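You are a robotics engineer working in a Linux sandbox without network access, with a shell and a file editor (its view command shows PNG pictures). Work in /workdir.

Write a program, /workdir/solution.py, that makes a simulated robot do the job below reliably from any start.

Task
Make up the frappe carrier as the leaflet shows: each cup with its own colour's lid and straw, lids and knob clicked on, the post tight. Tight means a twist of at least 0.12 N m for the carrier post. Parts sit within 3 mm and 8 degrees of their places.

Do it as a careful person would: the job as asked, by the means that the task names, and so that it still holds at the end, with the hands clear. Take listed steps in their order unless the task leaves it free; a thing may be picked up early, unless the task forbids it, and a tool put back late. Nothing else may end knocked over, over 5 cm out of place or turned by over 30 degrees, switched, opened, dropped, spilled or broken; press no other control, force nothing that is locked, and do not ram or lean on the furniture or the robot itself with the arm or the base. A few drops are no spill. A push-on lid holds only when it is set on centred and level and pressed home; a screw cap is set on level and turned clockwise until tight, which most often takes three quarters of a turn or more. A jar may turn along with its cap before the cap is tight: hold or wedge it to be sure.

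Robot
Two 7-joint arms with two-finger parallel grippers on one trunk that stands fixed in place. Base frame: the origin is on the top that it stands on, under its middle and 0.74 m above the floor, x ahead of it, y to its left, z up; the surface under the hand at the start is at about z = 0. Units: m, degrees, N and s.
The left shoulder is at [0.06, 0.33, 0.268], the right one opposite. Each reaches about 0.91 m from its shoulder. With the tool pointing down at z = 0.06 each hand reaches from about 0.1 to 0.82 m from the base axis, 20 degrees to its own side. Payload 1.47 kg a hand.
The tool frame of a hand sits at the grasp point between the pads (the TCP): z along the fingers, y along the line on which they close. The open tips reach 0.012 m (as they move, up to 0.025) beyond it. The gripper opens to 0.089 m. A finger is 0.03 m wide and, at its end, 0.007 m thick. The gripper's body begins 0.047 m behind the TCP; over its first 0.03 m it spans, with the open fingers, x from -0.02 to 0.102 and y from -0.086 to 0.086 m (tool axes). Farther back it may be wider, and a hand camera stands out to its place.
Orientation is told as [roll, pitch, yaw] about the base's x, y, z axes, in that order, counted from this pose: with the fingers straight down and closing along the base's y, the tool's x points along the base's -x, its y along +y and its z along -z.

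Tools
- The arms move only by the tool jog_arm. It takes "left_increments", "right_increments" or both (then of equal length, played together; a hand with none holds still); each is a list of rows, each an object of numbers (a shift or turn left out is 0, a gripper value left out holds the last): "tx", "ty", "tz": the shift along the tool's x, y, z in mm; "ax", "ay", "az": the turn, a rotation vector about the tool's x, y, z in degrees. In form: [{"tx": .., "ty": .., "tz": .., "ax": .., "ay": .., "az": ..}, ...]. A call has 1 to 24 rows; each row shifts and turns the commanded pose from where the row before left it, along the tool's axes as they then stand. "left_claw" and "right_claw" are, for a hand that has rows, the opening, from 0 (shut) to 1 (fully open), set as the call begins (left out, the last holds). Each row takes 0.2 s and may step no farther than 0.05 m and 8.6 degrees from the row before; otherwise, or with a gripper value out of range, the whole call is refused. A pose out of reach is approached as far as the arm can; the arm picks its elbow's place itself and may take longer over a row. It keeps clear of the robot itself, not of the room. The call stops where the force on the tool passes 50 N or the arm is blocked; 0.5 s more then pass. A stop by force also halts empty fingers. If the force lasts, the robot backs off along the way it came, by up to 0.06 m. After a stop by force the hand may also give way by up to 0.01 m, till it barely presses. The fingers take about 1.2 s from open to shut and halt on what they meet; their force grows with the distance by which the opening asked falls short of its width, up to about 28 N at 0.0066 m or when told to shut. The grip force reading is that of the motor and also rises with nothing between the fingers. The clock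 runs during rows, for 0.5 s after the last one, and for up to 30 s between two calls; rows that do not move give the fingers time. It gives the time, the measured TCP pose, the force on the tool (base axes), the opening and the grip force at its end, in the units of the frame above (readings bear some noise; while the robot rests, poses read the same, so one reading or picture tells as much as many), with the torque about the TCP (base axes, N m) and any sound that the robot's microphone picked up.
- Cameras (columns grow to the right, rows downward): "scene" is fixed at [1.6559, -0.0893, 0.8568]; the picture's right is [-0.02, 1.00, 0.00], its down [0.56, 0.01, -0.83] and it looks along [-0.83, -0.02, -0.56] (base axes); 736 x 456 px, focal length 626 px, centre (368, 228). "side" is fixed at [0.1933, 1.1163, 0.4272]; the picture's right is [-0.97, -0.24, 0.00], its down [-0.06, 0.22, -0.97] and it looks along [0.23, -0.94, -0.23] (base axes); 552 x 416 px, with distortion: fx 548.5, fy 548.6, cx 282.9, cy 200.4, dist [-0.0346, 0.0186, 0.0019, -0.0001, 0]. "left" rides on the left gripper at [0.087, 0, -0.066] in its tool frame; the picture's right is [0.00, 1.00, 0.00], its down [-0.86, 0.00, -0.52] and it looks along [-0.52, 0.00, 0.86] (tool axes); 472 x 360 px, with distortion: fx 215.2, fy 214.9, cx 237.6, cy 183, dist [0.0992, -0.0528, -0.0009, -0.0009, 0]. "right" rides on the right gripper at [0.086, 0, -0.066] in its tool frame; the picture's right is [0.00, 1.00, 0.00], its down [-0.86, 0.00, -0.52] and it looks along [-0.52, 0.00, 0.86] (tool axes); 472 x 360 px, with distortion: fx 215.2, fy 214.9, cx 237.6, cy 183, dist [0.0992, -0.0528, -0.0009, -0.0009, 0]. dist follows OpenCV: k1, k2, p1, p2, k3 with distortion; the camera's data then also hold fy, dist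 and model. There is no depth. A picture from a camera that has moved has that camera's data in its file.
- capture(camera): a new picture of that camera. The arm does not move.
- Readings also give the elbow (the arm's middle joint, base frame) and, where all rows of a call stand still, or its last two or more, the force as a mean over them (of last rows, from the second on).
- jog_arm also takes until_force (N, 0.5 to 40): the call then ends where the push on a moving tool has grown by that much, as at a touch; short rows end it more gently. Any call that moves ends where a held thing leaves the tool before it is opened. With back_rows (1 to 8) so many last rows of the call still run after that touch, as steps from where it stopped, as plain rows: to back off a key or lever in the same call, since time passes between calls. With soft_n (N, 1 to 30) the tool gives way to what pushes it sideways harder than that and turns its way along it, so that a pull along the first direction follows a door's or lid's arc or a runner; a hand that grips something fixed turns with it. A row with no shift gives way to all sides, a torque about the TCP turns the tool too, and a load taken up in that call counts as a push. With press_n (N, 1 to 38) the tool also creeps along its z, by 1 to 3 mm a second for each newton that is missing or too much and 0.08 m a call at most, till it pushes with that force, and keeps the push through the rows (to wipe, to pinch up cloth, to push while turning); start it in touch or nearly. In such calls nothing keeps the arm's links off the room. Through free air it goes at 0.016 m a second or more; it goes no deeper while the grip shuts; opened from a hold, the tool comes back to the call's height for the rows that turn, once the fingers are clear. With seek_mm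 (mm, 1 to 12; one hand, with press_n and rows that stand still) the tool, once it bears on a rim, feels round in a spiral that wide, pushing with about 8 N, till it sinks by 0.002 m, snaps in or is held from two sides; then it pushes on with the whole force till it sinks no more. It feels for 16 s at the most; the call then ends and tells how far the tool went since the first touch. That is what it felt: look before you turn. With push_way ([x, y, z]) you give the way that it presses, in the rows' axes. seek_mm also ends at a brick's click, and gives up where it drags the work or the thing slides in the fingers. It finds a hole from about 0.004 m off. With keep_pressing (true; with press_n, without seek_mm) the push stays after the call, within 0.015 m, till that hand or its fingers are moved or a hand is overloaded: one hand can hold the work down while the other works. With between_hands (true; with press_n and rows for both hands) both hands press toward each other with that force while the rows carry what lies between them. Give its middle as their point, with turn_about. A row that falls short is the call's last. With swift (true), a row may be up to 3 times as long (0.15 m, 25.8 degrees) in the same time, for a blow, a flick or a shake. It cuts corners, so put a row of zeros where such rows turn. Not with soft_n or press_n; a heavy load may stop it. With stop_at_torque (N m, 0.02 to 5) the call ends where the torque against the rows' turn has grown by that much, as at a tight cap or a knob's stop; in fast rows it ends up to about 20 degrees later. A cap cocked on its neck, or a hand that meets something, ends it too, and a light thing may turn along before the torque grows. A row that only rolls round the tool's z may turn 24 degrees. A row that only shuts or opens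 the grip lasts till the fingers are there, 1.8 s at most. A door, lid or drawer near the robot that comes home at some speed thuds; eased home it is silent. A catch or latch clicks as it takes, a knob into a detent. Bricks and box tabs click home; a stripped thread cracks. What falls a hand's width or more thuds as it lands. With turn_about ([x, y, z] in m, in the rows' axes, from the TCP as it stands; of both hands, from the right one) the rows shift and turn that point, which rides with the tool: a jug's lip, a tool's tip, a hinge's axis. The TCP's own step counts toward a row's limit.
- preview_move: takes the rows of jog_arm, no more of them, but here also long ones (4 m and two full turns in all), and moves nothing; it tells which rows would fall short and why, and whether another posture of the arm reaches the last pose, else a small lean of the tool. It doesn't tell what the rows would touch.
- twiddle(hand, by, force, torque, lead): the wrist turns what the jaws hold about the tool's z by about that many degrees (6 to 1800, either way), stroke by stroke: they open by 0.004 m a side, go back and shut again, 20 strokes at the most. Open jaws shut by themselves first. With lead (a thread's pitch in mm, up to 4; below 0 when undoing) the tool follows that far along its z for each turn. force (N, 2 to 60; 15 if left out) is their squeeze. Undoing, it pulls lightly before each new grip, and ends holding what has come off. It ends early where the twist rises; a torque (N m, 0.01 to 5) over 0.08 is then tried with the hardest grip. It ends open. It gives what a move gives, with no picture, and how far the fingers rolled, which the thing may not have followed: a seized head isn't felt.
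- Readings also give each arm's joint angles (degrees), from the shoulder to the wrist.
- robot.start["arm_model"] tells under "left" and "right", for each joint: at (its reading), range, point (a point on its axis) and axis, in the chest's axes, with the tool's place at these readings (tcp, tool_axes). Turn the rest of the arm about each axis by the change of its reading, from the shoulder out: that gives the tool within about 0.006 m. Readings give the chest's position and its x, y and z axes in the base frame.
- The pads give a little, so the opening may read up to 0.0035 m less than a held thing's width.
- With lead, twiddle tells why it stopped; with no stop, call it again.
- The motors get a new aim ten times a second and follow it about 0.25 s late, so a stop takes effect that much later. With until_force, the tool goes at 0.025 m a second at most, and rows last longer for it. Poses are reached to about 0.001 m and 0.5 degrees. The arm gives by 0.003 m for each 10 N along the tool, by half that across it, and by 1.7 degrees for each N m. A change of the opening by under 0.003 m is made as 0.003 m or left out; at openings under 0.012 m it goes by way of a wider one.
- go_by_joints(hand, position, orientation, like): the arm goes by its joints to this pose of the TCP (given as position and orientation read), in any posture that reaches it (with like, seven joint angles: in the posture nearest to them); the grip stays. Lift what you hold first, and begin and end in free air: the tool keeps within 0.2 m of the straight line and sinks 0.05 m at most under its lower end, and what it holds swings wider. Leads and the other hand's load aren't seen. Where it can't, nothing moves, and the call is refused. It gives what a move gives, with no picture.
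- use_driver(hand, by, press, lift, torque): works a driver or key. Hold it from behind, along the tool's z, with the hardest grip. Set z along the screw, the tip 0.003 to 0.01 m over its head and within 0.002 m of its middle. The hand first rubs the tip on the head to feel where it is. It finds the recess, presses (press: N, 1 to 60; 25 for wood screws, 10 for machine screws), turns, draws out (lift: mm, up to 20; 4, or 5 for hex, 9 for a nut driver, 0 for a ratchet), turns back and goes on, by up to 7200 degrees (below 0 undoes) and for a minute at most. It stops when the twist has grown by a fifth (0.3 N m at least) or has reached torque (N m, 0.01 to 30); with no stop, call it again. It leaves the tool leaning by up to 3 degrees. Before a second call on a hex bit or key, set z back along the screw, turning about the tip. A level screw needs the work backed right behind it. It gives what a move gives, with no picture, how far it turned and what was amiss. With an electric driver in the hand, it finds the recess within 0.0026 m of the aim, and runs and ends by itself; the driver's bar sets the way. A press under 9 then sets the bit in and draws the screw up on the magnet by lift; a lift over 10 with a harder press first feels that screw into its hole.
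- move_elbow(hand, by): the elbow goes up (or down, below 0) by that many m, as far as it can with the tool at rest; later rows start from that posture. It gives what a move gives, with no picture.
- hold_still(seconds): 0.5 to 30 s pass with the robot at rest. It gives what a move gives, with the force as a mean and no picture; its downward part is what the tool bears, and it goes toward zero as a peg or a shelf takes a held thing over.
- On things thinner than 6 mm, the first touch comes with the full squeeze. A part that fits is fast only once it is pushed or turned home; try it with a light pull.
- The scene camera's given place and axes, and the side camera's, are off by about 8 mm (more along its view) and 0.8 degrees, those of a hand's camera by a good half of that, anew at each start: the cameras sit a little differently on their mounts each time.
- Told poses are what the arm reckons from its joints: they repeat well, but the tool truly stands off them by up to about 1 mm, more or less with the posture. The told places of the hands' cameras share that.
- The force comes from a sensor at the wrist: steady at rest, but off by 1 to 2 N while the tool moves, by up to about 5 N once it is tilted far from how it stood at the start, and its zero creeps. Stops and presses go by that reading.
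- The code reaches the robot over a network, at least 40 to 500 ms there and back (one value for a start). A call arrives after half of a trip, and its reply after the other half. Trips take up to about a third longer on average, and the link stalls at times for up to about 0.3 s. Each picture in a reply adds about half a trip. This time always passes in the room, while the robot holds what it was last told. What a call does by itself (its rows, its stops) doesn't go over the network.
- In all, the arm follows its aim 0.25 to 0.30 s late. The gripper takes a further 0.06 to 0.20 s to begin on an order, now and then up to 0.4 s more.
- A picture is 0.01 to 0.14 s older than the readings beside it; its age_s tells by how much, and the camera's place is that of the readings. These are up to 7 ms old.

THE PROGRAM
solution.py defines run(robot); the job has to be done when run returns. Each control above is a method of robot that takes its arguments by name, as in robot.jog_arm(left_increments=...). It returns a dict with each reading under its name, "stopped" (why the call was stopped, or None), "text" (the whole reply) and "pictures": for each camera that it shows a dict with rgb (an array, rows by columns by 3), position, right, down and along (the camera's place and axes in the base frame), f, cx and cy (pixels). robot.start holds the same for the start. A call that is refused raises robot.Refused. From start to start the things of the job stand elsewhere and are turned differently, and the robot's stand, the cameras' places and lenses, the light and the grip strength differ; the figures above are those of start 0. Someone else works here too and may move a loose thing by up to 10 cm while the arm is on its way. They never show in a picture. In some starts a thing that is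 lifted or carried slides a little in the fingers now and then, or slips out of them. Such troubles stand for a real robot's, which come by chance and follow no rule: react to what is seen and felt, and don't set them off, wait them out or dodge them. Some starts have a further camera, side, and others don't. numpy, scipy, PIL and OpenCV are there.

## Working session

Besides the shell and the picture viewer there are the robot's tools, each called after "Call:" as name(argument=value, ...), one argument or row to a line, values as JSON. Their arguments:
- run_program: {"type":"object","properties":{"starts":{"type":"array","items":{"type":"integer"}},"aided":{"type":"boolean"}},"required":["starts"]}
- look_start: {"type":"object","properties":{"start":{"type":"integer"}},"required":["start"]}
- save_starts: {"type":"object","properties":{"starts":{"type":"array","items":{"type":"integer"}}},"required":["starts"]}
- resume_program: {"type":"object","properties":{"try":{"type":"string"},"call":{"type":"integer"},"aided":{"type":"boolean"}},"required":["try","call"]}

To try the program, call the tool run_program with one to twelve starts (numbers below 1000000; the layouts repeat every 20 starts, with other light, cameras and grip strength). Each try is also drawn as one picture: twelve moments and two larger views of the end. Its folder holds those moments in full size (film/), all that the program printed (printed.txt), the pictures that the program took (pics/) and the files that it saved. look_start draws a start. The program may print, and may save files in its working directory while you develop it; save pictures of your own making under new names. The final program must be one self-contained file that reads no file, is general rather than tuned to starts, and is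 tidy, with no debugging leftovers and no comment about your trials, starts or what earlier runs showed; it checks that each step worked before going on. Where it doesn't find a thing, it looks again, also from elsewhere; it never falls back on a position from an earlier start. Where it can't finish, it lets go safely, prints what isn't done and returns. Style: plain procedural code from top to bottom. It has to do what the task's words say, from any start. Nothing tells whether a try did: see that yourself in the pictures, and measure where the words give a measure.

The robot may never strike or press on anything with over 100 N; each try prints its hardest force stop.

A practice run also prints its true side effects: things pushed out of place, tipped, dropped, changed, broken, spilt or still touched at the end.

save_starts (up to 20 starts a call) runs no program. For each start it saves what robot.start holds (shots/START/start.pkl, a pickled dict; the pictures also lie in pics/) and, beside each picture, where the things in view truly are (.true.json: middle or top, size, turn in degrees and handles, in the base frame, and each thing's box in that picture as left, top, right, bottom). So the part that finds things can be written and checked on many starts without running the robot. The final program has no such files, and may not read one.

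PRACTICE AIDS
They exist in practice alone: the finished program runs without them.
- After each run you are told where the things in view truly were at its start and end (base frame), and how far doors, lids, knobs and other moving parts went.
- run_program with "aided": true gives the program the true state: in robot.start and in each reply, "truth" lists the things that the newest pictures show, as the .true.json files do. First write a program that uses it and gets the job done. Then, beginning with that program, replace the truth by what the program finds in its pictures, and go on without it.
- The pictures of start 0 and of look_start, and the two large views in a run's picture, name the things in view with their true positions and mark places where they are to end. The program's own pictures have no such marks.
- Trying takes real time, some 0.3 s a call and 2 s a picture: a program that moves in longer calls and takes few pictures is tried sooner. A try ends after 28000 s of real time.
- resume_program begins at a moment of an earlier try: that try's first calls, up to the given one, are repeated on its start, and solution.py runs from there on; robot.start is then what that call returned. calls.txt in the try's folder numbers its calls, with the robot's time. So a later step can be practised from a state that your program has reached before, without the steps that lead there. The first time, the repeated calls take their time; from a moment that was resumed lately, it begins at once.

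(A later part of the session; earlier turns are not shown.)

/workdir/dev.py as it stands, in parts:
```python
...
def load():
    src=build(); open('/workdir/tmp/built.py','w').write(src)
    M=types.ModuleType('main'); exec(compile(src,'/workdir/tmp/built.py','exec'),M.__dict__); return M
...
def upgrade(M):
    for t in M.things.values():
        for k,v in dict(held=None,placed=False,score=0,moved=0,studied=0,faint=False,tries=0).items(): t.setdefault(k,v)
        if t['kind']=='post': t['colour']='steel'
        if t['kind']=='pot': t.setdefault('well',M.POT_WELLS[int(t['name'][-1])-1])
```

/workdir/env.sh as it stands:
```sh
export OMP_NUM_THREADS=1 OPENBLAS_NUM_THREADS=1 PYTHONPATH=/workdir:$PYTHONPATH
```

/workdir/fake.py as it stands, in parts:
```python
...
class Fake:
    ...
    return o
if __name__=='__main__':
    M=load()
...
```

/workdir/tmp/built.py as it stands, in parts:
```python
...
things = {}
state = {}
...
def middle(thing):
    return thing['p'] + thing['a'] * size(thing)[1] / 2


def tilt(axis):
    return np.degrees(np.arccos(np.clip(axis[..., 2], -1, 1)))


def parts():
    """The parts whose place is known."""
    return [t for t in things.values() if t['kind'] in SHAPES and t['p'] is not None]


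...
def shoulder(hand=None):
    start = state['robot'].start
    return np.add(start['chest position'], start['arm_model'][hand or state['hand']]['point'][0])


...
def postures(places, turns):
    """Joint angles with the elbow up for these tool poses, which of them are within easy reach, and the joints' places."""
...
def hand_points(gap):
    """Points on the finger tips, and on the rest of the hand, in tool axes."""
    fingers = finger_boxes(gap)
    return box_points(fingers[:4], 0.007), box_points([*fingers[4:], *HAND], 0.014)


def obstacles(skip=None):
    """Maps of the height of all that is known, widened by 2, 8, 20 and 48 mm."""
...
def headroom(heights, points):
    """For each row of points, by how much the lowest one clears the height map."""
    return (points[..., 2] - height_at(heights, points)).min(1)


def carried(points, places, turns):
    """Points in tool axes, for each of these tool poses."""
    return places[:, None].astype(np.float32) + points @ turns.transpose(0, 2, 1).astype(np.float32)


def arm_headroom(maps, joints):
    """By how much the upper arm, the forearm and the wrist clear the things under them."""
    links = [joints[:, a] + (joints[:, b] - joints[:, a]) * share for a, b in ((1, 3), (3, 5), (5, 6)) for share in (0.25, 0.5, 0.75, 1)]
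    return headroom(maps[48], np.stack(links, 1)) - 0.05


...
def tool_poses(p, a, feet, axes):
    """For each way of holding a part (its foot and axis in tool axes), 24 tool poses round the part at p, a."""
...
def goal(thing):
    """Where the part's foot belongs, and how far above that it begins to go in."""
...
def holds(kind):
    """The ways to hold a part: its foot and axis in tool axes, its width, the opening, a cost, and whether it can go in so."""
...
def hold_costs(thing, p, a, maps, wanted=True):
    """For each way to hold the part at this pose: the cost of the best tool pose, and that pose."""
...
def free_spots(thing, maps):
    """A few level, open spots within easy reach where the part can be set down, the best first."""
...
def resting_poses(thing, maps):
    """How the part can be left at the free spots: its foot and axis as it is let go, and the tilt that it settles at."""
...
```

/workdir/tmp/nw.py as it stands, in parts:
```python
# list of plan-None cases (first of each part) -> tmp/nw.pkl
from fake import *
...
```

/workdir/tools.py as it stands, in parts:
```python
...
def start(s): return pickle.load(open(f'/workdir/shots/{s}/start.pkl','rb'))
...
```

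View /workdir/tmp/o.png

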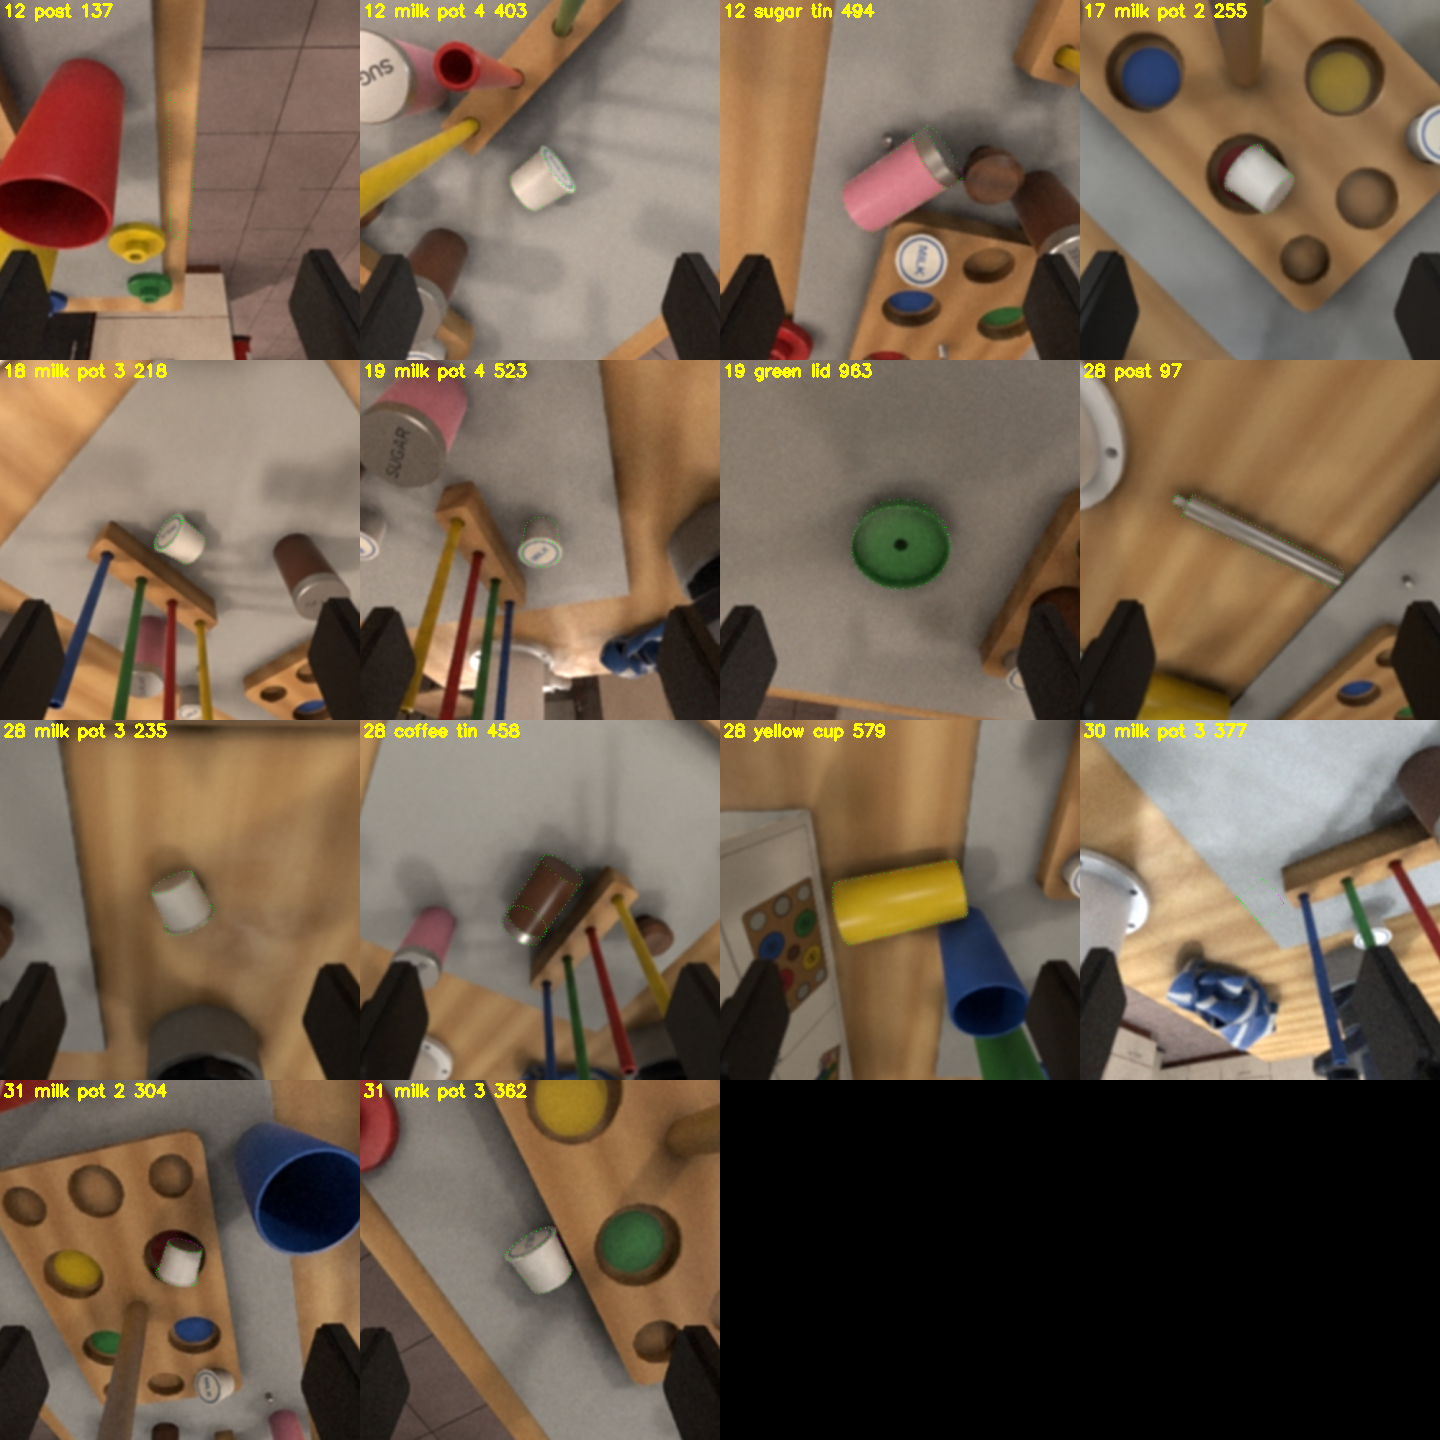

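```bash
cd /workdir; . ./env.sh; cat > tmp/nw2.py <<'EOF'
from fake import *
M=load()
def get(run,name,n):
    th,st=pickle.load(open(f'/workdir/runs/{run}/state_{n}.pkl','rb')); M.things.clear(); M.things.update(th); M.state.update(st); upgrade(M)
    r=Fake(int(run.split('start')[1])%20); M.state.update(robot=r,reply=r.start,hand='right',views=[]); return M.things[name]
if __name__=='__main__':
  for run,name,n in pickle.load(open('tmp/nw.pkl','rb')):
    t=get(run,name,n); maps=M.obstacles(t); feet,axes,w,gaps,own,fit=M.holds(t['kind'])
    P,R=M.tool_poses(t['p'],t['a'],feet,axes); G=np.repeat(gaps,24); down=R[:,2,2]<0.04; tip=np.zeros(len(P),bool); body=tip.copy()
    for g in np.unique(gaps):
        c=np.flatnonzero((G==g)&down); a,b=M.hand_points(round(float(g),3))
        tip[c]=M.headroom(maps[2],M.carried(a,P[c],R[c]))>-0.001; body[c]=M.headroom(maps[8],M.carried(b,P[c],R[c]))>0.005
    ok=np.flatnonzero(tip&body); o=''
    for h in ('right','left'):
        M.state['hand']=h
        if len(ok): j,easy,pts=M.postures(P[ok],R[ok]); o+=f" {h[0]} ik {easy.sum()} arm {(easy&(M.arm_headroom(M.obstacles(t),pts)>0)).sum()}"
    M.state['hand']='right'; here=M.hold_costs(t,t['p'],t['a'],maps)[0]
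    print(run[9:],name,'barred',len(M.state['barred']),'tips',tip.sum(),'body',body.sum(),'both',len(ok),o,'| here',np.isfinite(here).sum(),'spots',np.round(M.free_spots(t,maps),2).tolist(),'stops',len(M.resting_poses(t,maps)),'mast %.2f'%np.linalg.norm(t['p'][:2]),'sh %.2f'%np.linalg.norm((t['p']-M.shoulder())[:2]))
EOF
python3 tmp/nw2.py; python3 -c "
from dev import *
s=start(0); print(s['arm_model']['right'])"
```

```text
12 post barred 11 tips 0 body 299 both 0  | here 0 spots [[0.7, -0.37], [0.32, -0.19], [0.38, 0.05]] stops 11 mast 0.72 sh 0.72
12 milk pot 4 barred 11 tips 272 body 81 both 0  | here 0 spots [[0.36, 0.17], [0.18, -0.05], [0.32, -0.19]] stops 60 mast 0.35 sh 0.51
12 sugar tin barred 11 tips 0 body 107 both 0  | here 0 spots [[0.32, -0.19], [0.2, -0.07], [0.36, 0.17]] stops 20 mast 0.34 sh 0.37
17 milk pot 2 barred 0 tips 160 body 357 both 46  r ik 30 arm 30 l ik 4 arm 4 | here 26 spots [[0.58, -0.31], [0.3, -0.25], [0.22, -0.17]] stops 60 mast 0.53 sh 0.45
18 milk pot 3 barred 0 tips 24 body 0 both 0  | here 0 spots [[0.25, 0.23], [0.31, 0.05], [0.27, -0.21]] stops 60 mast 0.26 sh 0.49
19 milk pot 4 barred 0 tips 1970 body 95 both 86  r ik 0 arm 0 l ik 40 arm 40 | here 0 spots [[0.23, 0.23], [0.19, -0.13], [0.37, 0.11]] stops 60 mast 0.17 sh 0.41
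19 green lid barred 0 tips 1408 body 728 both 716  r ik 493 arm 489 l ik 4 arm 0 | here 40 spots [[0.57, -0.31], [0.71, -0.31], [0.23, 0.23]] stops 42 mast 0.65 sh 0.53
28 post barred 0 tips 82 body 662 both 47  r ik 7 arm 7 l ik 46 arm 32 | here 7 spots [[0.3, -0.25], [0.22, -0.17], [0.24, 0.15]] stops 3 mast 0.28 sh 0.27
28 milk pot 3 barred 0 tips 774 body 419 both 229  r ik 122 arm 122 l ik 136 arm 134 | here 78 spots [[0.3, -0.25], [0.24, 0.15], [0.12, -0.11]] stops 60 mast 0.18 sh 0.24
28 coffee tin barred 0 tips 28 body 2 both 0  | here 0 spots [[0.36, 0.09], [0.32, -0.01], [0.3, -0.25]] stops 19 mast 0.30 sh 0.46
28 yellow cup barred 0 tips 426 body 24 both 10  r ik 0 arm 0 l ik 0 arm 0 | here 0 spots [[0.66, -0.29], [0.32, -0.27], [0.4, -0.35]] stops 16 mast 0.57 sh 0.40
30 milk pot 3 barred 0 tips 1770 body 0 both 0  | here 0 spots [[0.23, 0.21], [0.33, 0.07], [0.31, 0.27]] stops 60 mast 0.21 sh 0.49
31 milk pot 2 barred 0 tips 38 body 7 both 0  | here 0 spots [[0.54, -0.33], [0.28, -0.23], [0.36, -0.31]] stops 60 mast 0.51 sh 0.42
31 milk pot 3 barred 0 tips 0 body 578 both 0  | here 0 spots [[0.3, 0.11], [0.56, -0.35], [0.28, -0.23]] stops 60 mast 0.52 sh 0.54
{'at': [90.54, -58.94, -66.98, 113.6, -52.39, 95.76, -147.41], 'range': [[-175.0, 175.0], [-116.0, 118.0], [-175.0, 175.0], [-3.0, 181.0], [-175.0, 175.0], [-95.0, 178.0], [-175.0, 175.0]], 'point': [[0.06, -0.33, 0.0], [0.06, -0.33, 0.0], [0.0623, -0.581, 0.1512], [0.1106, -0.5699, 0.1688], [0.4268, -0.4408, 0.2503], [0.4268, -0.4408, 0.2503], [0.4908, -0.3998, 0.1533]], 'axis': [[0.0, 0.0, 1.0], [-1.0, -0.0094, 0.0], [0.008, -0.8566, 0.516], [-0.3955, 0.4712, 0.7884], [0.8384, 0.5357, 0.1005], [-0.5385, 0.8427, 0.0003], [0.0, 0.0003, -1.0]], 'slides': [False, False, False, False, False, False, False],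 'tcp': [0.4908, -0.3997, 0.0035], 'tool_axes': [[-1.0, 0.0002, 0.0], [0.0002, 1.0, 0.0003], [0.0, 0.0003, -1.0]]}
```

```bash
cd /workdir; . ./env.sh; cat > tmp/nw3.py <<'EOF'
sys_path=__import__('sys').path.insert(0,'/workdir/tmp')
from nw2 import *
for run,name,n in [('014_start17','milk pot 2',255),('014_start28','milk pot 3',235),('014_start19','green lid',963),('014_start28','post',97)]:
    t=get(run,name,n); maps=M.obstacles(t); feet,axes,w,gaps,own,fit=M.holds(t['kind']); lean=np.degrees(np.arctan2(-axes[:,0],-axes[:,2])).round()
    here=M.hold_costs(t,t['p'],t['a'],maps)[0]; on=M.hold_costs(t,M.goal(t)[0],M.UP,maps,fit)[0]
    print(run,name,'goal',M.goal(t)[0],'onward',sorted(set(lean[np.isfinite(on)])),'here',sorted(set(lean[np.isfinite(here)])))
    print('  near goal',[(o['name'],M.middle(o).round(3),o['placed']) for o in M.parts() if np.linalg.norm((M.middle(o)-M.goal(t)[0])[:2])<0.05])
    if t['kind']!='pot':
      for p,a,s in M.resting_poses(t,maps):
        c=M.hold_costs(t,p,a,maps)[0]; print('   ',p.round(2),M.tilt(a).round(),np.degrees(np.arctan2(a[1],a[0])).round(),[int(x) for x in sorted(set(lean[np.isfinite(c)]))])
EOF
python3 tmp/nw3.py | sed 's/np.float64//g' | cut -c1-260
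```

```text
014_start17 milk pot 2 goal [ 0.5091 -0.2553  0.016 ] onward [(-45.0), (-30.0), (-20.0), (-10.0), (0.0), (10.0), (20.0), (30.0), (45.0)] here [(110.0), (120.0), (135.0), (150.0)]
  near goal []
014_start28 milk pot 3 goal [ 0.3515 -0.0971  0.016 ] onward [(-45.0), (-30.0), (-20.0), (-10.0), (0.0), (10.0), (20.0), (30.0), (45.0)] here [(-120.0), (-110.0), (75.0), (90.0), (110.0)]
  near goal []
014_start19 green lid goal [ 0.4319 -0.0448  0.1095] onward [(-10.0), (0.0), (10.0)] here [(-165.0), (-150.0), (120.0), (135.0), (150.0), (165.0), (180.0)]
  near goal [('green cup', array([ 0.432, -0.044,  0.066]), True)]
    [ 0.57 -0.31  0.01] 0.0 0.0 [-45, -30, -20, -10, 0, 10, 20, 30]
    [ 0.71 -0.31  0.01] 0.0 0.0 [-60, -45, -30, -20, -10, 0, 10, 20, 30]
    [0.23 0.23 0.01] 0.0 0.0 [-60, -45, -30, -20, -10, 0, 10, 20, 30]
    [ 0.57 -0.31  0.03] 40.0 -178.0 [-10, 10, 20, 30, 45, 60, 75]
    [ 0.57 -0.31  0.03] 40.0 -118.0 [-90, -75, -60, -45, -30, -20, -10, 0, 10, 20, 30, 45, 60, 75]
    [ 0.57 -0.32  0.03] 40.0 122.0 [-75, -60, -45, -30, -20, -10, 0, 10, 20, 30, 45, 60, 75]
    [ 0.56 -0.31  0.03] 40.0 -58.0 [-75, -60, -45, -30, -20, -10, 0, 10, 20, 30, 45, 60]
    [ 0.56 -0.32  0.03] 40.0 62.0 [-90, -75, -60, -45, -30, -20, -10, 0, 10, 20, 30, 45, 60, 75, 90]
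    [ 0.56 -0.31  0.03] 40.0 2.0 [-90, -75, -60, -45, -30, -20, -10, 0, 10, 20, 30, 45, 60, 75]
    [ 0.71 -0.31  0.03] 40.0 -178.0 [20, 30, 45, 60]
    [ 0.71 -0.31  0.03] 40.0 -118.0 [-75, -60, -45, -30, -20, -10, 0, 10, 20, 30, 45, 60, 75]
    [ 0.71 -0.32  0.03] 40.0 122.0 [-75, -60, -45, -30, -20, -10, 0, 10, 20, 30, 45, 60, 75]
    [ 0.7  -0.31  0.03] 40.0 -58.0 [-90, -75, -60, -45, -30, -20, 20, 30, 45, 60]
    [ 0.7  -0.32  0.03] 40.0 62.0 [-90, -75, -60, -45, -30, -20, -10, 20, 30, 45, 60, 75]
    [ 0.7  -0.31  0.03] 40.0 2.0 [-90, -75, -60, -45, -30, 45, 60, 75]
    [0.23 0.23 0.03] 40.0 -107.0 [20, 30, 45, 60, 75]
    [0.22 0.23 0.03] 40.0 -47.0 [-45, -30, -20, -10, 0, 10, 20, 30, 45]
    [0.23 0.23 0.03] 40.0 -167.0 [-90, -75, -60, -45, -30, 30, 45, 60, 75]
    [0.22 0.23 0.03] 40.0 13.0 [-60, -45, -30, -20, -10, 0, 10, 20, 30, 45]
    [0.23 0.22 0.03] 40.0 133.0 [-90, -75, -60, 30, 45, 60, 75]
    [0.22 0.22 0.03] 40.0 73.0 [-75, -60, -45, -30, -20, 20, 30, 45, 60]
    [ 0.58 -0.31  0.08] 58.0 -178.0 [-45, -30, -20, -10, 10, 20, 30, 45, 60, 75, 90]
    [ 0.57 -0.3   0.08] 58.0 -118.0 [-120, -110, -90, -75, -60, -45, -30, -20, -10, 0, 10, 20, 30, 45, 60, 75, 90]
    [ 0.57 -0.32  0.08] 58.0 122.0 [-120, -90, -75, -60, -45, -30, -20, -10, 0, 10, 20, 30, 45, 60, 75, 90, 110, 120]
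    [ 0.56 -0.3   0.08] 58.0 -58.0 [-120, -110, -90, -75, -60, -45, -30, -20, -10, 0, 10, 20, 30, 45, 60, 75, 90]
    [ 0.56 -0.32  0.08] 58.0 62.0 [-120, -110, -90, -75, -60, -45, -30, -20, -10, 0, 10, 20, 30, 45, 60, 75, 90, 110, 120]
    [ 0.56 -0.31  0.08] 58.0 2.0 [-110, -90, -75, -60, -45, -30, -20, 20, 30, 45, 60, 75, 90, 110, 120]
    [ 0.72 -0.31  0.08] 58.0 -178.0 [-30, -20, -10, 10, 20, 30, 45, 60, 75]
    [ 0.71 -0.3   0.08] 58.0 -118.0 [-90, -75, -60, -45, -30, -20, -10, 0, 10, 20, 30, 45, 60, 75, 90, 110]
    [ 0.71 -0.32  0.08] 58.0 122.0 [-90, -75, -60, -45, -30, -20, -10, 0, 10, 20, 30, 45, 60, 75, 90, 110]
    [ 0.7  -0.3   0.08] 58.0 -58.0 [-135, -120, -110, -90, -75, -60, -45, -30, 30, 45, 60, 75, 90]
    [ 0.7  -0.32  0.08] 58.0 62.0 [-135, -120, -110, -90, -75, -60, -45, -30, -20, 30, 45, 60, 75, 90, 110]
    [ 0.7  -0.31  0.08] 58.0 2.0 [-135, -120, -110, -90, -75, -60, 60, 75, 90, 110, 120]
    [0.23 0.24 0.08] 58.0 -107.0 [30, 45, 60, 75, 90]
    [0.22 0.23 0.08] 58.0 -47.0 [-75, -60, -45, -30, -20, -10, 0, 10, 20, 30, 45, 60]
    [0.24 0.23 0.08] 58.0 -167.0 [-90, -75, -60, -45, 45, 60, 75, 90, 110, 120]
    [0.22 0.23 0.08] 58.0 13.0 [-75, -60, -45, -30, -20, -10, 10, 20, 30, 45, 60, 75, 90]
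    [0.23 0.22 0.08] 58.0 133.0 [-135, -120, -110, -90, -75, 45, 60, 75, 90, 110]
    [0.22 0.22 0.08] 58.0 73.0 [-110, -90, -75, -60, -45, 45, 60, 75, 90]
    [ 0.57 -0.31  0.03] 180.0 -178.0 [-165, -150, 135, 150, 165, 180]
    [ 0.71 -0.31  0.03] 180.0 -178.0 [-165, -150, 120, 135, 150, 165, 180]
    [0.23 0.23 0.03] 180.0 -107.0 [-165, -150, 120, 135, 150, 165, 180]
014_start28 post goal [ 0.4701 -0.1371  0.0275] onward [(-60.0), (-45.0), (-30.0), (-20.0), (-10.0), (0.0), (10.0), (20.0), (30.0), (45.0), (60.0)] here [(90.0), (110.0), (120.0)]
  near goal []
    [ 0.3  -0.25  0.  ] 0.0 0.0 [-45, -30, -20, -10, 0, 10, 20, 30, 45, 60, 75, 90]
    [ 0.22 -0.17  0.  ] 0.0 0.0 [-45, -30, -20, -10, 0, 10, 20, 30, 45, 60, 75, 90]
    [0.24 0.15 0.01] 0.0 0.0 [-90, -75, -60, -45, -30, -20, -10, 0, 10, 20, 30, 45, 60, 75]
```

```bash
cd /workdir && ls && wc -l src/*.py && cat src/a_kit.py
```

```text
K
L
__pycache__
base0.py
dev.py
ed.py
env.sh
fake.py
geo.py
geo2.py
mk.py
pics
runs
shots
solution.py
src
start0
t1.py
tmp
tools.py
wrap.py
  267 src/a_kit.py
  343 src/b_see.py
  280 src/c_arm.py
  333 src/d_look.py
  449 src/e_job.py
 1672 total
"""Makes up the frappe carrier: post, knob, milk pots, tins, cups, lids and straws, in the leaflet's order.

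Every part is a known solid of revolution. It is found by matching its outline and colour in the
hand camera's pictures, and it is looked at again before it is gripped, before it is put in, and after.
Lengths are in metres and in the base frame unless a comment says otherwise.
"""
import functools
import itertools

import cv2
import numpy as np
from scipy.spatial.transform import Rotation

UP = np.array([0.0, 0.0, 1.0])
COLOURS = ('red', 'yellow', 'green', 'blue')

# Ranges of hue, saturation and brightness; the mat counts as neutral and of brightness 1.
PAINTS = {
    'red': ((-6, 10), (0.4, 1.1), (0.15, 4)),
    'yellow': ((43, 58), (0.5, 1.1), (0.15, 4)),
    'green': ((85, 150), (0.2, 1.1), (0.15, 4)),
    'blue': ((205, 245), (0.22, 1.1), (0.15, 4)),
    'pink': ((-36, -6), (0.2, 0.42), (0.55, 1.75)),
    'brown': ((11, 25), (0.17, 0.6), (0.2, 0.9)),
    'wood': ((27, 37), (0.28, 0.58), (0.6, 2)),
    'white': ((-90, 330), (-1, 0.18), (1.1, 4)),
    'ink': ((-90, 330), (0.28, 1.1), (0.1, 4)),
    'dark': ((-90, 330), (-1, 1.1), (-1, 0.35)),
    'grey': ((-90, 330), (-1, 0.28), (0.5, 4)),
}

# The parts in the leaflet's order, with the corners of each one's profile: radius, height, how plain that ring is
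# when it is no silhouette, and the paint of the face that begins there ('own' is the part's colour).
PROFILES = {
    'post': [(0, 0, 0, 'own'), (0.01, 0, 0.5, 'own'), (0.01, 0.15, 1, 'grey'), (0.004, 0.15, 0.3, None),
             (0.004, 0.162, 0.3, None), (0, 0.162, 0, None)],
    'knob': [(0, 0, 0, 'dark'), (0.004, 0, 4, 'own'), (0.0105, 0, 0.5, 'own'), (0.0105, 0.014, 0, None), (0.018, 0.018, 0.2, 'own'),
             (0.018, 0.028, 0.2, None), (0.013, 0.033, 0.5, 'own'), (0, 0.033, 0, None)],
    'pot': [(0, 0, 0, 'own'), (0.014, 0, 0.5, 'own'), (0.0163, 0.027, 0, None), (0.0173, 0.028, 1, None),
            (0.0151, 0.028, 0.5, 'white'), (0, 0.028, 0, None)],
    'tin': [(0, 0, 0, 'own'), (0.0185, 0, 0.5, 'own'), (0.0185, 0.057, 0, None), (0.0194, 0.057, 1, 'steel'),
            (0.019, 0.068, 0.7, 'steel'), (0, 0.068, 0, None)],
    'cup': [(0, 0, 0, 'own'), (0.023, 0, 0.5, 'own'), (0.0273, 0.1, 0, None), (0.0253, 0.1, 1, 'own'),
            (0, 0.1, 0, None)],
    'lid': [(0, 0, 0, 'own'), (0.03, 0, 0.3, None), (0.03, 0.009, 0.3, 'own'), (0.0125, 0.009, 0.3, 'own'),
            (0.0125, 0.023, 0.4, None), (0.0064, 0.023, 1, None), (0, 0.023, 0, None)],
    'straw': [(0, 0, 0, None), (0.0036, 0, 0.5, 'own'), (0.0036, 0.15, 0.3, None), (0.0028, 0.15, 0.6, None),
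              (0, 0.15, 0, None)],
}
SHAPES = {kind: np.array([row[:2] for row in rows], float) for kind, rows in PROFILES.items()}

# The carrier's own x points to its blue and green end, its y to the red and blue side.
CUP_WELLS = {'red': (-0.046, 0.044), 'yellow': (-0.046, -0.044), 'green': (0.046, -0.044), 'blue': (0.046, 0.044)}
TIN_WELLS = {'brown': (-0.112, 0.0), 'pink': (0.112, 0.0)}
POT_WELLS = [(-0.112, -0.056), (-0.112, 0.056), (0.112, -0.056), (0.112, 0.056)]
WELLS = [(xy, radius) for group, radius in ((CUP_WELLS.values(), 0.0253), (TIN_WELLS.values(), 0.02), (POT_WELLS, 0.0157))
         for xy in group]
WELL_FLOOR = 0.016
FLOOR = 0.002  # Thickness of the floor of a cup, and of the rack.
LID_OVERLAP = 0.0065
# Half length, half width and the height of the top of the flat things.
SLABS = {'mat': (0.44, 0.16, 0.008), 'carrier': (0.14, 0.0825, 0.0275), 'rack': (0.073, 0.012, 0.04)}
# The leaflet: half width, length up its slope, the slope's angle and the height of its foot.
LEAFLET = (0.21, 0.297, np.radians(60), 0.01)

# Where a part may be gripped: the height on its axis, its width there, and how deep that point lies between the pads.
# The first two grips serve to put it in its place, the others only to turn it over or to get it out of a tight spot.
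GRIPS = {
    'post': [(0.128, 0.02, 0.016), (0.128, 0.02, 0.007), (0.08, 0.02, 0.007), (0.03, 0.02, 0.007)],
    'knob': [(0.023, 0.036, 0.010), (0.023, 0.036, 0.006), (0.005, 0.021, 0.005)],
    'pot': [(0.0265, 0.035, 0.009), (0.0265, 0.035, 0.006), (0.005, 0.03, 0.006), (0.019, 0.035, 0.004)],
    'tin': [(0.061, 0.039, 0.014), (0.061, 0.039, 0.008), (0.032, 0.037, 0.008), (0.008, 0.037, 0.008)],
    'cup': [(0.092, 0.055, 0.012), (0.078, 0.054, 0.012), (0.05, 0.052, 0.01), (0.01, 0.048, 0.01)],
    'lid': [(0.018, 0.025, 0.007), (0.019, 0.025, 0.005), (0.0045, 0.06, 0.003)],
    'straw': [(0.138, 0.008, 0.008), (0.138, 0.008, 0.003), *[(height, 0.008, 0.003) for height in (0.11, 0.075, 0.04, 0.012)]],
}
# How far the tool may lean from a part's axis while it puts the part in its place (degrees).
LEANS = {'post': 62, 'knob': 12, 'pot': 47, 'tin': 47, 'cup': 47, 'lid': 12, 'straw': 92}
# How a part may be left on the way, the most useful first: its tilt as it is let go and once it has settled, and how far it sinks.
RELEASES = {
    'post': [(0, 0, 0), (90, 90, 0)],
    'knob': [(0, 0, 0), (68, 68, 0), (90, 68, 0), (180, 180, 0)],
    'pot': [(0, 0, 0), (83, 83, 0), (22, 0, 0), (105, 83, 0), (180, 180, 0)],
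    'tin': [(0, 0, 0), (89, 89, 0), (180, 180, 0)],
    'cup': [(0, 0, 0), (87.5, 87.5, 0), (180, 180, 0)],
    'lid': [(0, 0, 0), (40, 0, 0), (58, 0, 0.046), (180, 180, 0)],
    'straw': [(90, 90, 0)],
}
# How far off a part may be and still go into its seat, and how wide the chamfer round the seat is.
SEATS = {'post': (0.001, 0.001), 'knob': (0.0005, 0.002), 'pot': (0.0013, 0.002), 'tin': (0.0013, 0.002),
         'cup': (0.0018, 0.002), 'lid': (0.0013, 0), 'straw': (0.0019, 0)}
# The least score of a part in its place that leaves no doubt.
PLAIN = {'post': 0.55, 'knob': 0.55, 'pot': 0.7, 'tin': 0.55, 'cup': 0.65, 'lid': 0.55, 'straw': 0.4}
# The hand behind the fingers, as boxes in tool axes: palm, body, plug, camera, its stalk, wrist.
HAND = [[(-0.02, -0.052, -0.077), (0.02, 0.052, -0.047)], [(-0.0375, -0.052, -0.15), (0.0375, 0.052, -0.077)],
        [(-0.057, -0.035, -0.118), (-0.0375, 0.035, -0.076)], [(0.07, -0.024, -0.1), (0.113, 0.024, -0.053)],
        [(0.0375, -0.015, -0.155), (0.09, 0.015, -0.085)], [(-0.042, -0.042, -0.22), (0.042, 0.042, -0.15)]]
# The robot's own mast, its foot and its padding: x, y, radius, top.
STAND = [(0.0, 0.0, 0.025, 0.9), (0.0, 0.0, 0.06, 0.1), (-0.055, 0.13, 0.075, 0.04), (-0.07, 0.12, 0.06, 0.075)]
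FULL_GAP = 0.089
OTHER = {'left': 'right', 'right': 'left'}
TROUBLES = (RuntimeError, ValueError)

# What is known so far. A thing is a dict: p is the middle of its foot and a its axis
# (for a flat thing, its own x); p is None while it is not known where it is.
things = {}
state = {}
random = np.random.default_rng(0)


# ---------------------------------------------------------------- geometry

def unit(v):
    return v / np.maximum(np.linalg.norm(v, axis=-1, keepdims=True), 1e-9)


def turned(vector):
    """The rotation matrices of rotation vectors."""
    vector = np.asarray(vector, float)
    return Rotation.from_rotvec(vector.reshape(-1, 3)).as_matrix().reshape(vector.shape[:-1] + (3, 3))


def level(angle):
    """Level unit vectors with these headings."""
    angle = np.asarray(angle, float)
    return np.stack([np.cos(angle), np.sin(angle), 0 * angle], -1)


def frame(flat):
    return np.stack([flat['a'], np.cross(UP, flat['a']), UP], 1)


def on_carrier(x, y, z):
    return things['carrier']['p'] + frame(things['carrier']) @ [x, y, z]


def size(thing):
    """Greatest radius and height of a part."""
    return SHAPES[thing['kind']].max(0)


def middle(thing):
    return thing['p'] + thing['a'] * size(thing)[1] / 2


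def tilt(axis):
    return np.degrees(np.arccos(np.clip(axis[..., 2], -1, 1)))


def parts():
    """The parts whose place is known."""
    return [t for t in things.values() if t['kind'] in SHAPES and t['p'] is not None]


def inside(name, xy):
    """How far points lie inside the outline of a flat thing."""
    slab = things[name]
    local = np.abs((xy[..., :2] - slab['p'][:2]) @ frame(slab)[:2, :2])
    return np.minimum(SLABS[name][0] - local[..., 0], SLABS[name][1] - local[..., 1])


def rings(shape, axis, count=12):
    """Points round the corners of a profile, from the part's foot; each ring begins at its lowest point."""
    low = unit(np.cross(axis, np.cross(axis, UP + [1e-6, 0, 0])))
    angle = np.arange(count)[:, None] * 2 * np.pi / count
    spokes = np.cos(angle) * low[..., None, :] + np.sin(angle) * np.cross(axis, low)[..., None, :]
    return shape[:, 0, None, None] * spokes[..., None, :, :] + shape[:, 1, None, None] * axis[..., None, None, :]


@functools.lru_cache(None)
def piece_rims(kind, step):
    """Radius and height of both rims of each of the short pieces that make up a part."""
    shape, rims = SHAPES[kind][1:-1], []
    for low, high in zip(shape, shape[1:]):
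        cuts = np.linspace(low, high, int(np.ceil((high[1] - low[1]) / step)) + 1)
        rims += [rim for pair in zip(cuts, cuts[1:]) for rim in pair]
    return np.array(rims)


def slices(thing):
    """A part as a stack of short pieces, each given by 24 points on its two rims."""
    return thing['p'] + rings(piece_rims(thing['kind'], 0.02), thing['a']).reshape(-1, 24, 3)


def slab_corners(name):
    signs = np.array([[1, 1, 1], [1, -1, 1], [-1, -1, 1], [-1, 1, 1]])
    return things[name]['p'] + (signs * SLABS[name]) @ frame(things[name]).T


def on_leaflet(across, up):
    """Points of the leaflet's face in its own frame."""
    across, up = np.broadcast_arrays(across, up)
    return np.stack([across, up * np.cos(LEAFLET[2]), LEAFLET[3] + up * np.sin(LEAFLET[2])], -1)


def finger_reach(gap):
    """How far the finger tips reach beyond the TCP at this opening."""
    return np.sqrt(0.055 ** 2 - (gap / 2 - 0.009) ** 2) - 0.03


def finger_boxes(gap):
    """Both fingers as boxes in tool axes: tips, middles, knuckles."""
    end, y = finger_reach(gap), gap / 2
    boxes = [[(-0.015, y, end - 0.018), (0.015, y + 0.008, end)],
             [(-0.015, y, end - 0.042), (0.015, y + 0.017, end - 0.018)],
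             [(-0.015, y, -0.077), (0.015, y + 0.042, end - 0.042)]]
    return np.array([np.array(box) * [1, side, 1] for box in boxes for side in (1, -1)])


def fill(image, pixels, value):
    hull = cv2.convexHull(np.clip(np.round(pixels), -8000, 8000).astype(np.int32))
    cv2.fillConvexPoly(image, hull, float(value))


def cells(points):
    """Where points lie on a height map, whose cells are 2 mm wide."""
    return (points[..., :2] + np.float32([0.3, 1.0])) / np.float32(0.002)


def height_at(heights, points):
    """What a height map holds under rows of points."""
    return cv2.remap(heights, np.ascontiguousarray(cells(points), np.float32), None, cv2.INTER_NEAREST)


def disc(x, y, radius, height):
    return [x, y, height] + radius * level(np.arange(16) * np.pi / 8)


def height_map(skip, columns=(), leaflet_margin=0.0):
    """The height of all known things but one, and of some columns (x, y, radius, top)."""
    base = [slab_corners(name) for name in ('mat', 'carrier') if things[name]['p'] is not None]
    base += [disc(*on_carrier(*well, 0)[:2], radius, WELL_FLOOR) for well, radius in WELLS if things['carrier']['p'] is not None]
    pieces = [piece for other in parts() if other is not skip and not other['held'] for piece in slices(other)]
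    pieces += [disc(*column) for column in columns] + ([slab_corners('rack')] if things['rack']['p'] is not None else [])
    leaflet = things['leaflet']
    for up in np.linspace(0, LEAFLET[1], 40) if leaflet['p'] is not None else []:
        strip = on_leaflet(np.array([-1, 1, 1, -1]) * LEAFLET[0], [up, up, LEAFLET[1] + 0.01, LEAFLET[1] + 0.01])
        strip[:, 2] = strip[0, 2] + leaflet_margin
        pieces.append(leaflet['p'] + strip @ frame(leaflet).T)
    layers = np.zeros((2, 900, 750), np.float32)
    for layer, group in zip(layers, (base, sorted(pieces, key=lambda piece: piece[:, 2].max()))):
        for piece in group:
            fill(layer, cells(piece), piece[:, 2].max())
    return layers.max(0)


def relief(thing, slim=1):
    """The height of what a thing could rest on, drawn slimmer by so many cells so that it may also lean against it."""
    return cv2.erode(height_map(thing, leaflet_margin=-0.008), np.ones((2 * slim + 1,) * 2, np.uint8))


def rest(thing, xy, axes, floor):
    """The foot points of a thing that rests on a height map with these axes and its middle over these points."""
    if thing['kind'] not in SHAPES:
        return np.column_stack([xy, np.zeros(len(xy))])
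    foot = xy - axes[:, :2] * size(thing)[1] / 2
    rims = rings(np.unique(piece_rims(thing['kind'], 0.011), axis=0), axes, 4).reshape(len(xy), -1, 3)
    height = (height_at(floor, foot[:, None] + rims[..., :2]) - rims[..., 2]).max(1)
    racked = (thing['kind'] == 'straw') & (axes[:, 2] > 0.98)
    return np.column_stack([foot, np.where(racked, SLABS['mat'][2] + FLOOR, height)])


def would_tip(thing, xy, axes, floor):
    """In which of these resting poses a part would sink by leaning more or less."""
    half, steeper = size(thing)[1] / 2, unit(np.cross(axes, np.cross(UP, axes)))
    now, *others = [rest(thing, xy, a, floor)[:, 2] + half * a[:, 2] for a in (unit(axes + k * steeper) for k in (0, 0.2, -0.2))]
    return (np.minimum(*others) < now - 0.012 * np.hypot(size(thing)[0], half)) & (tilt(axes) > 10)
```

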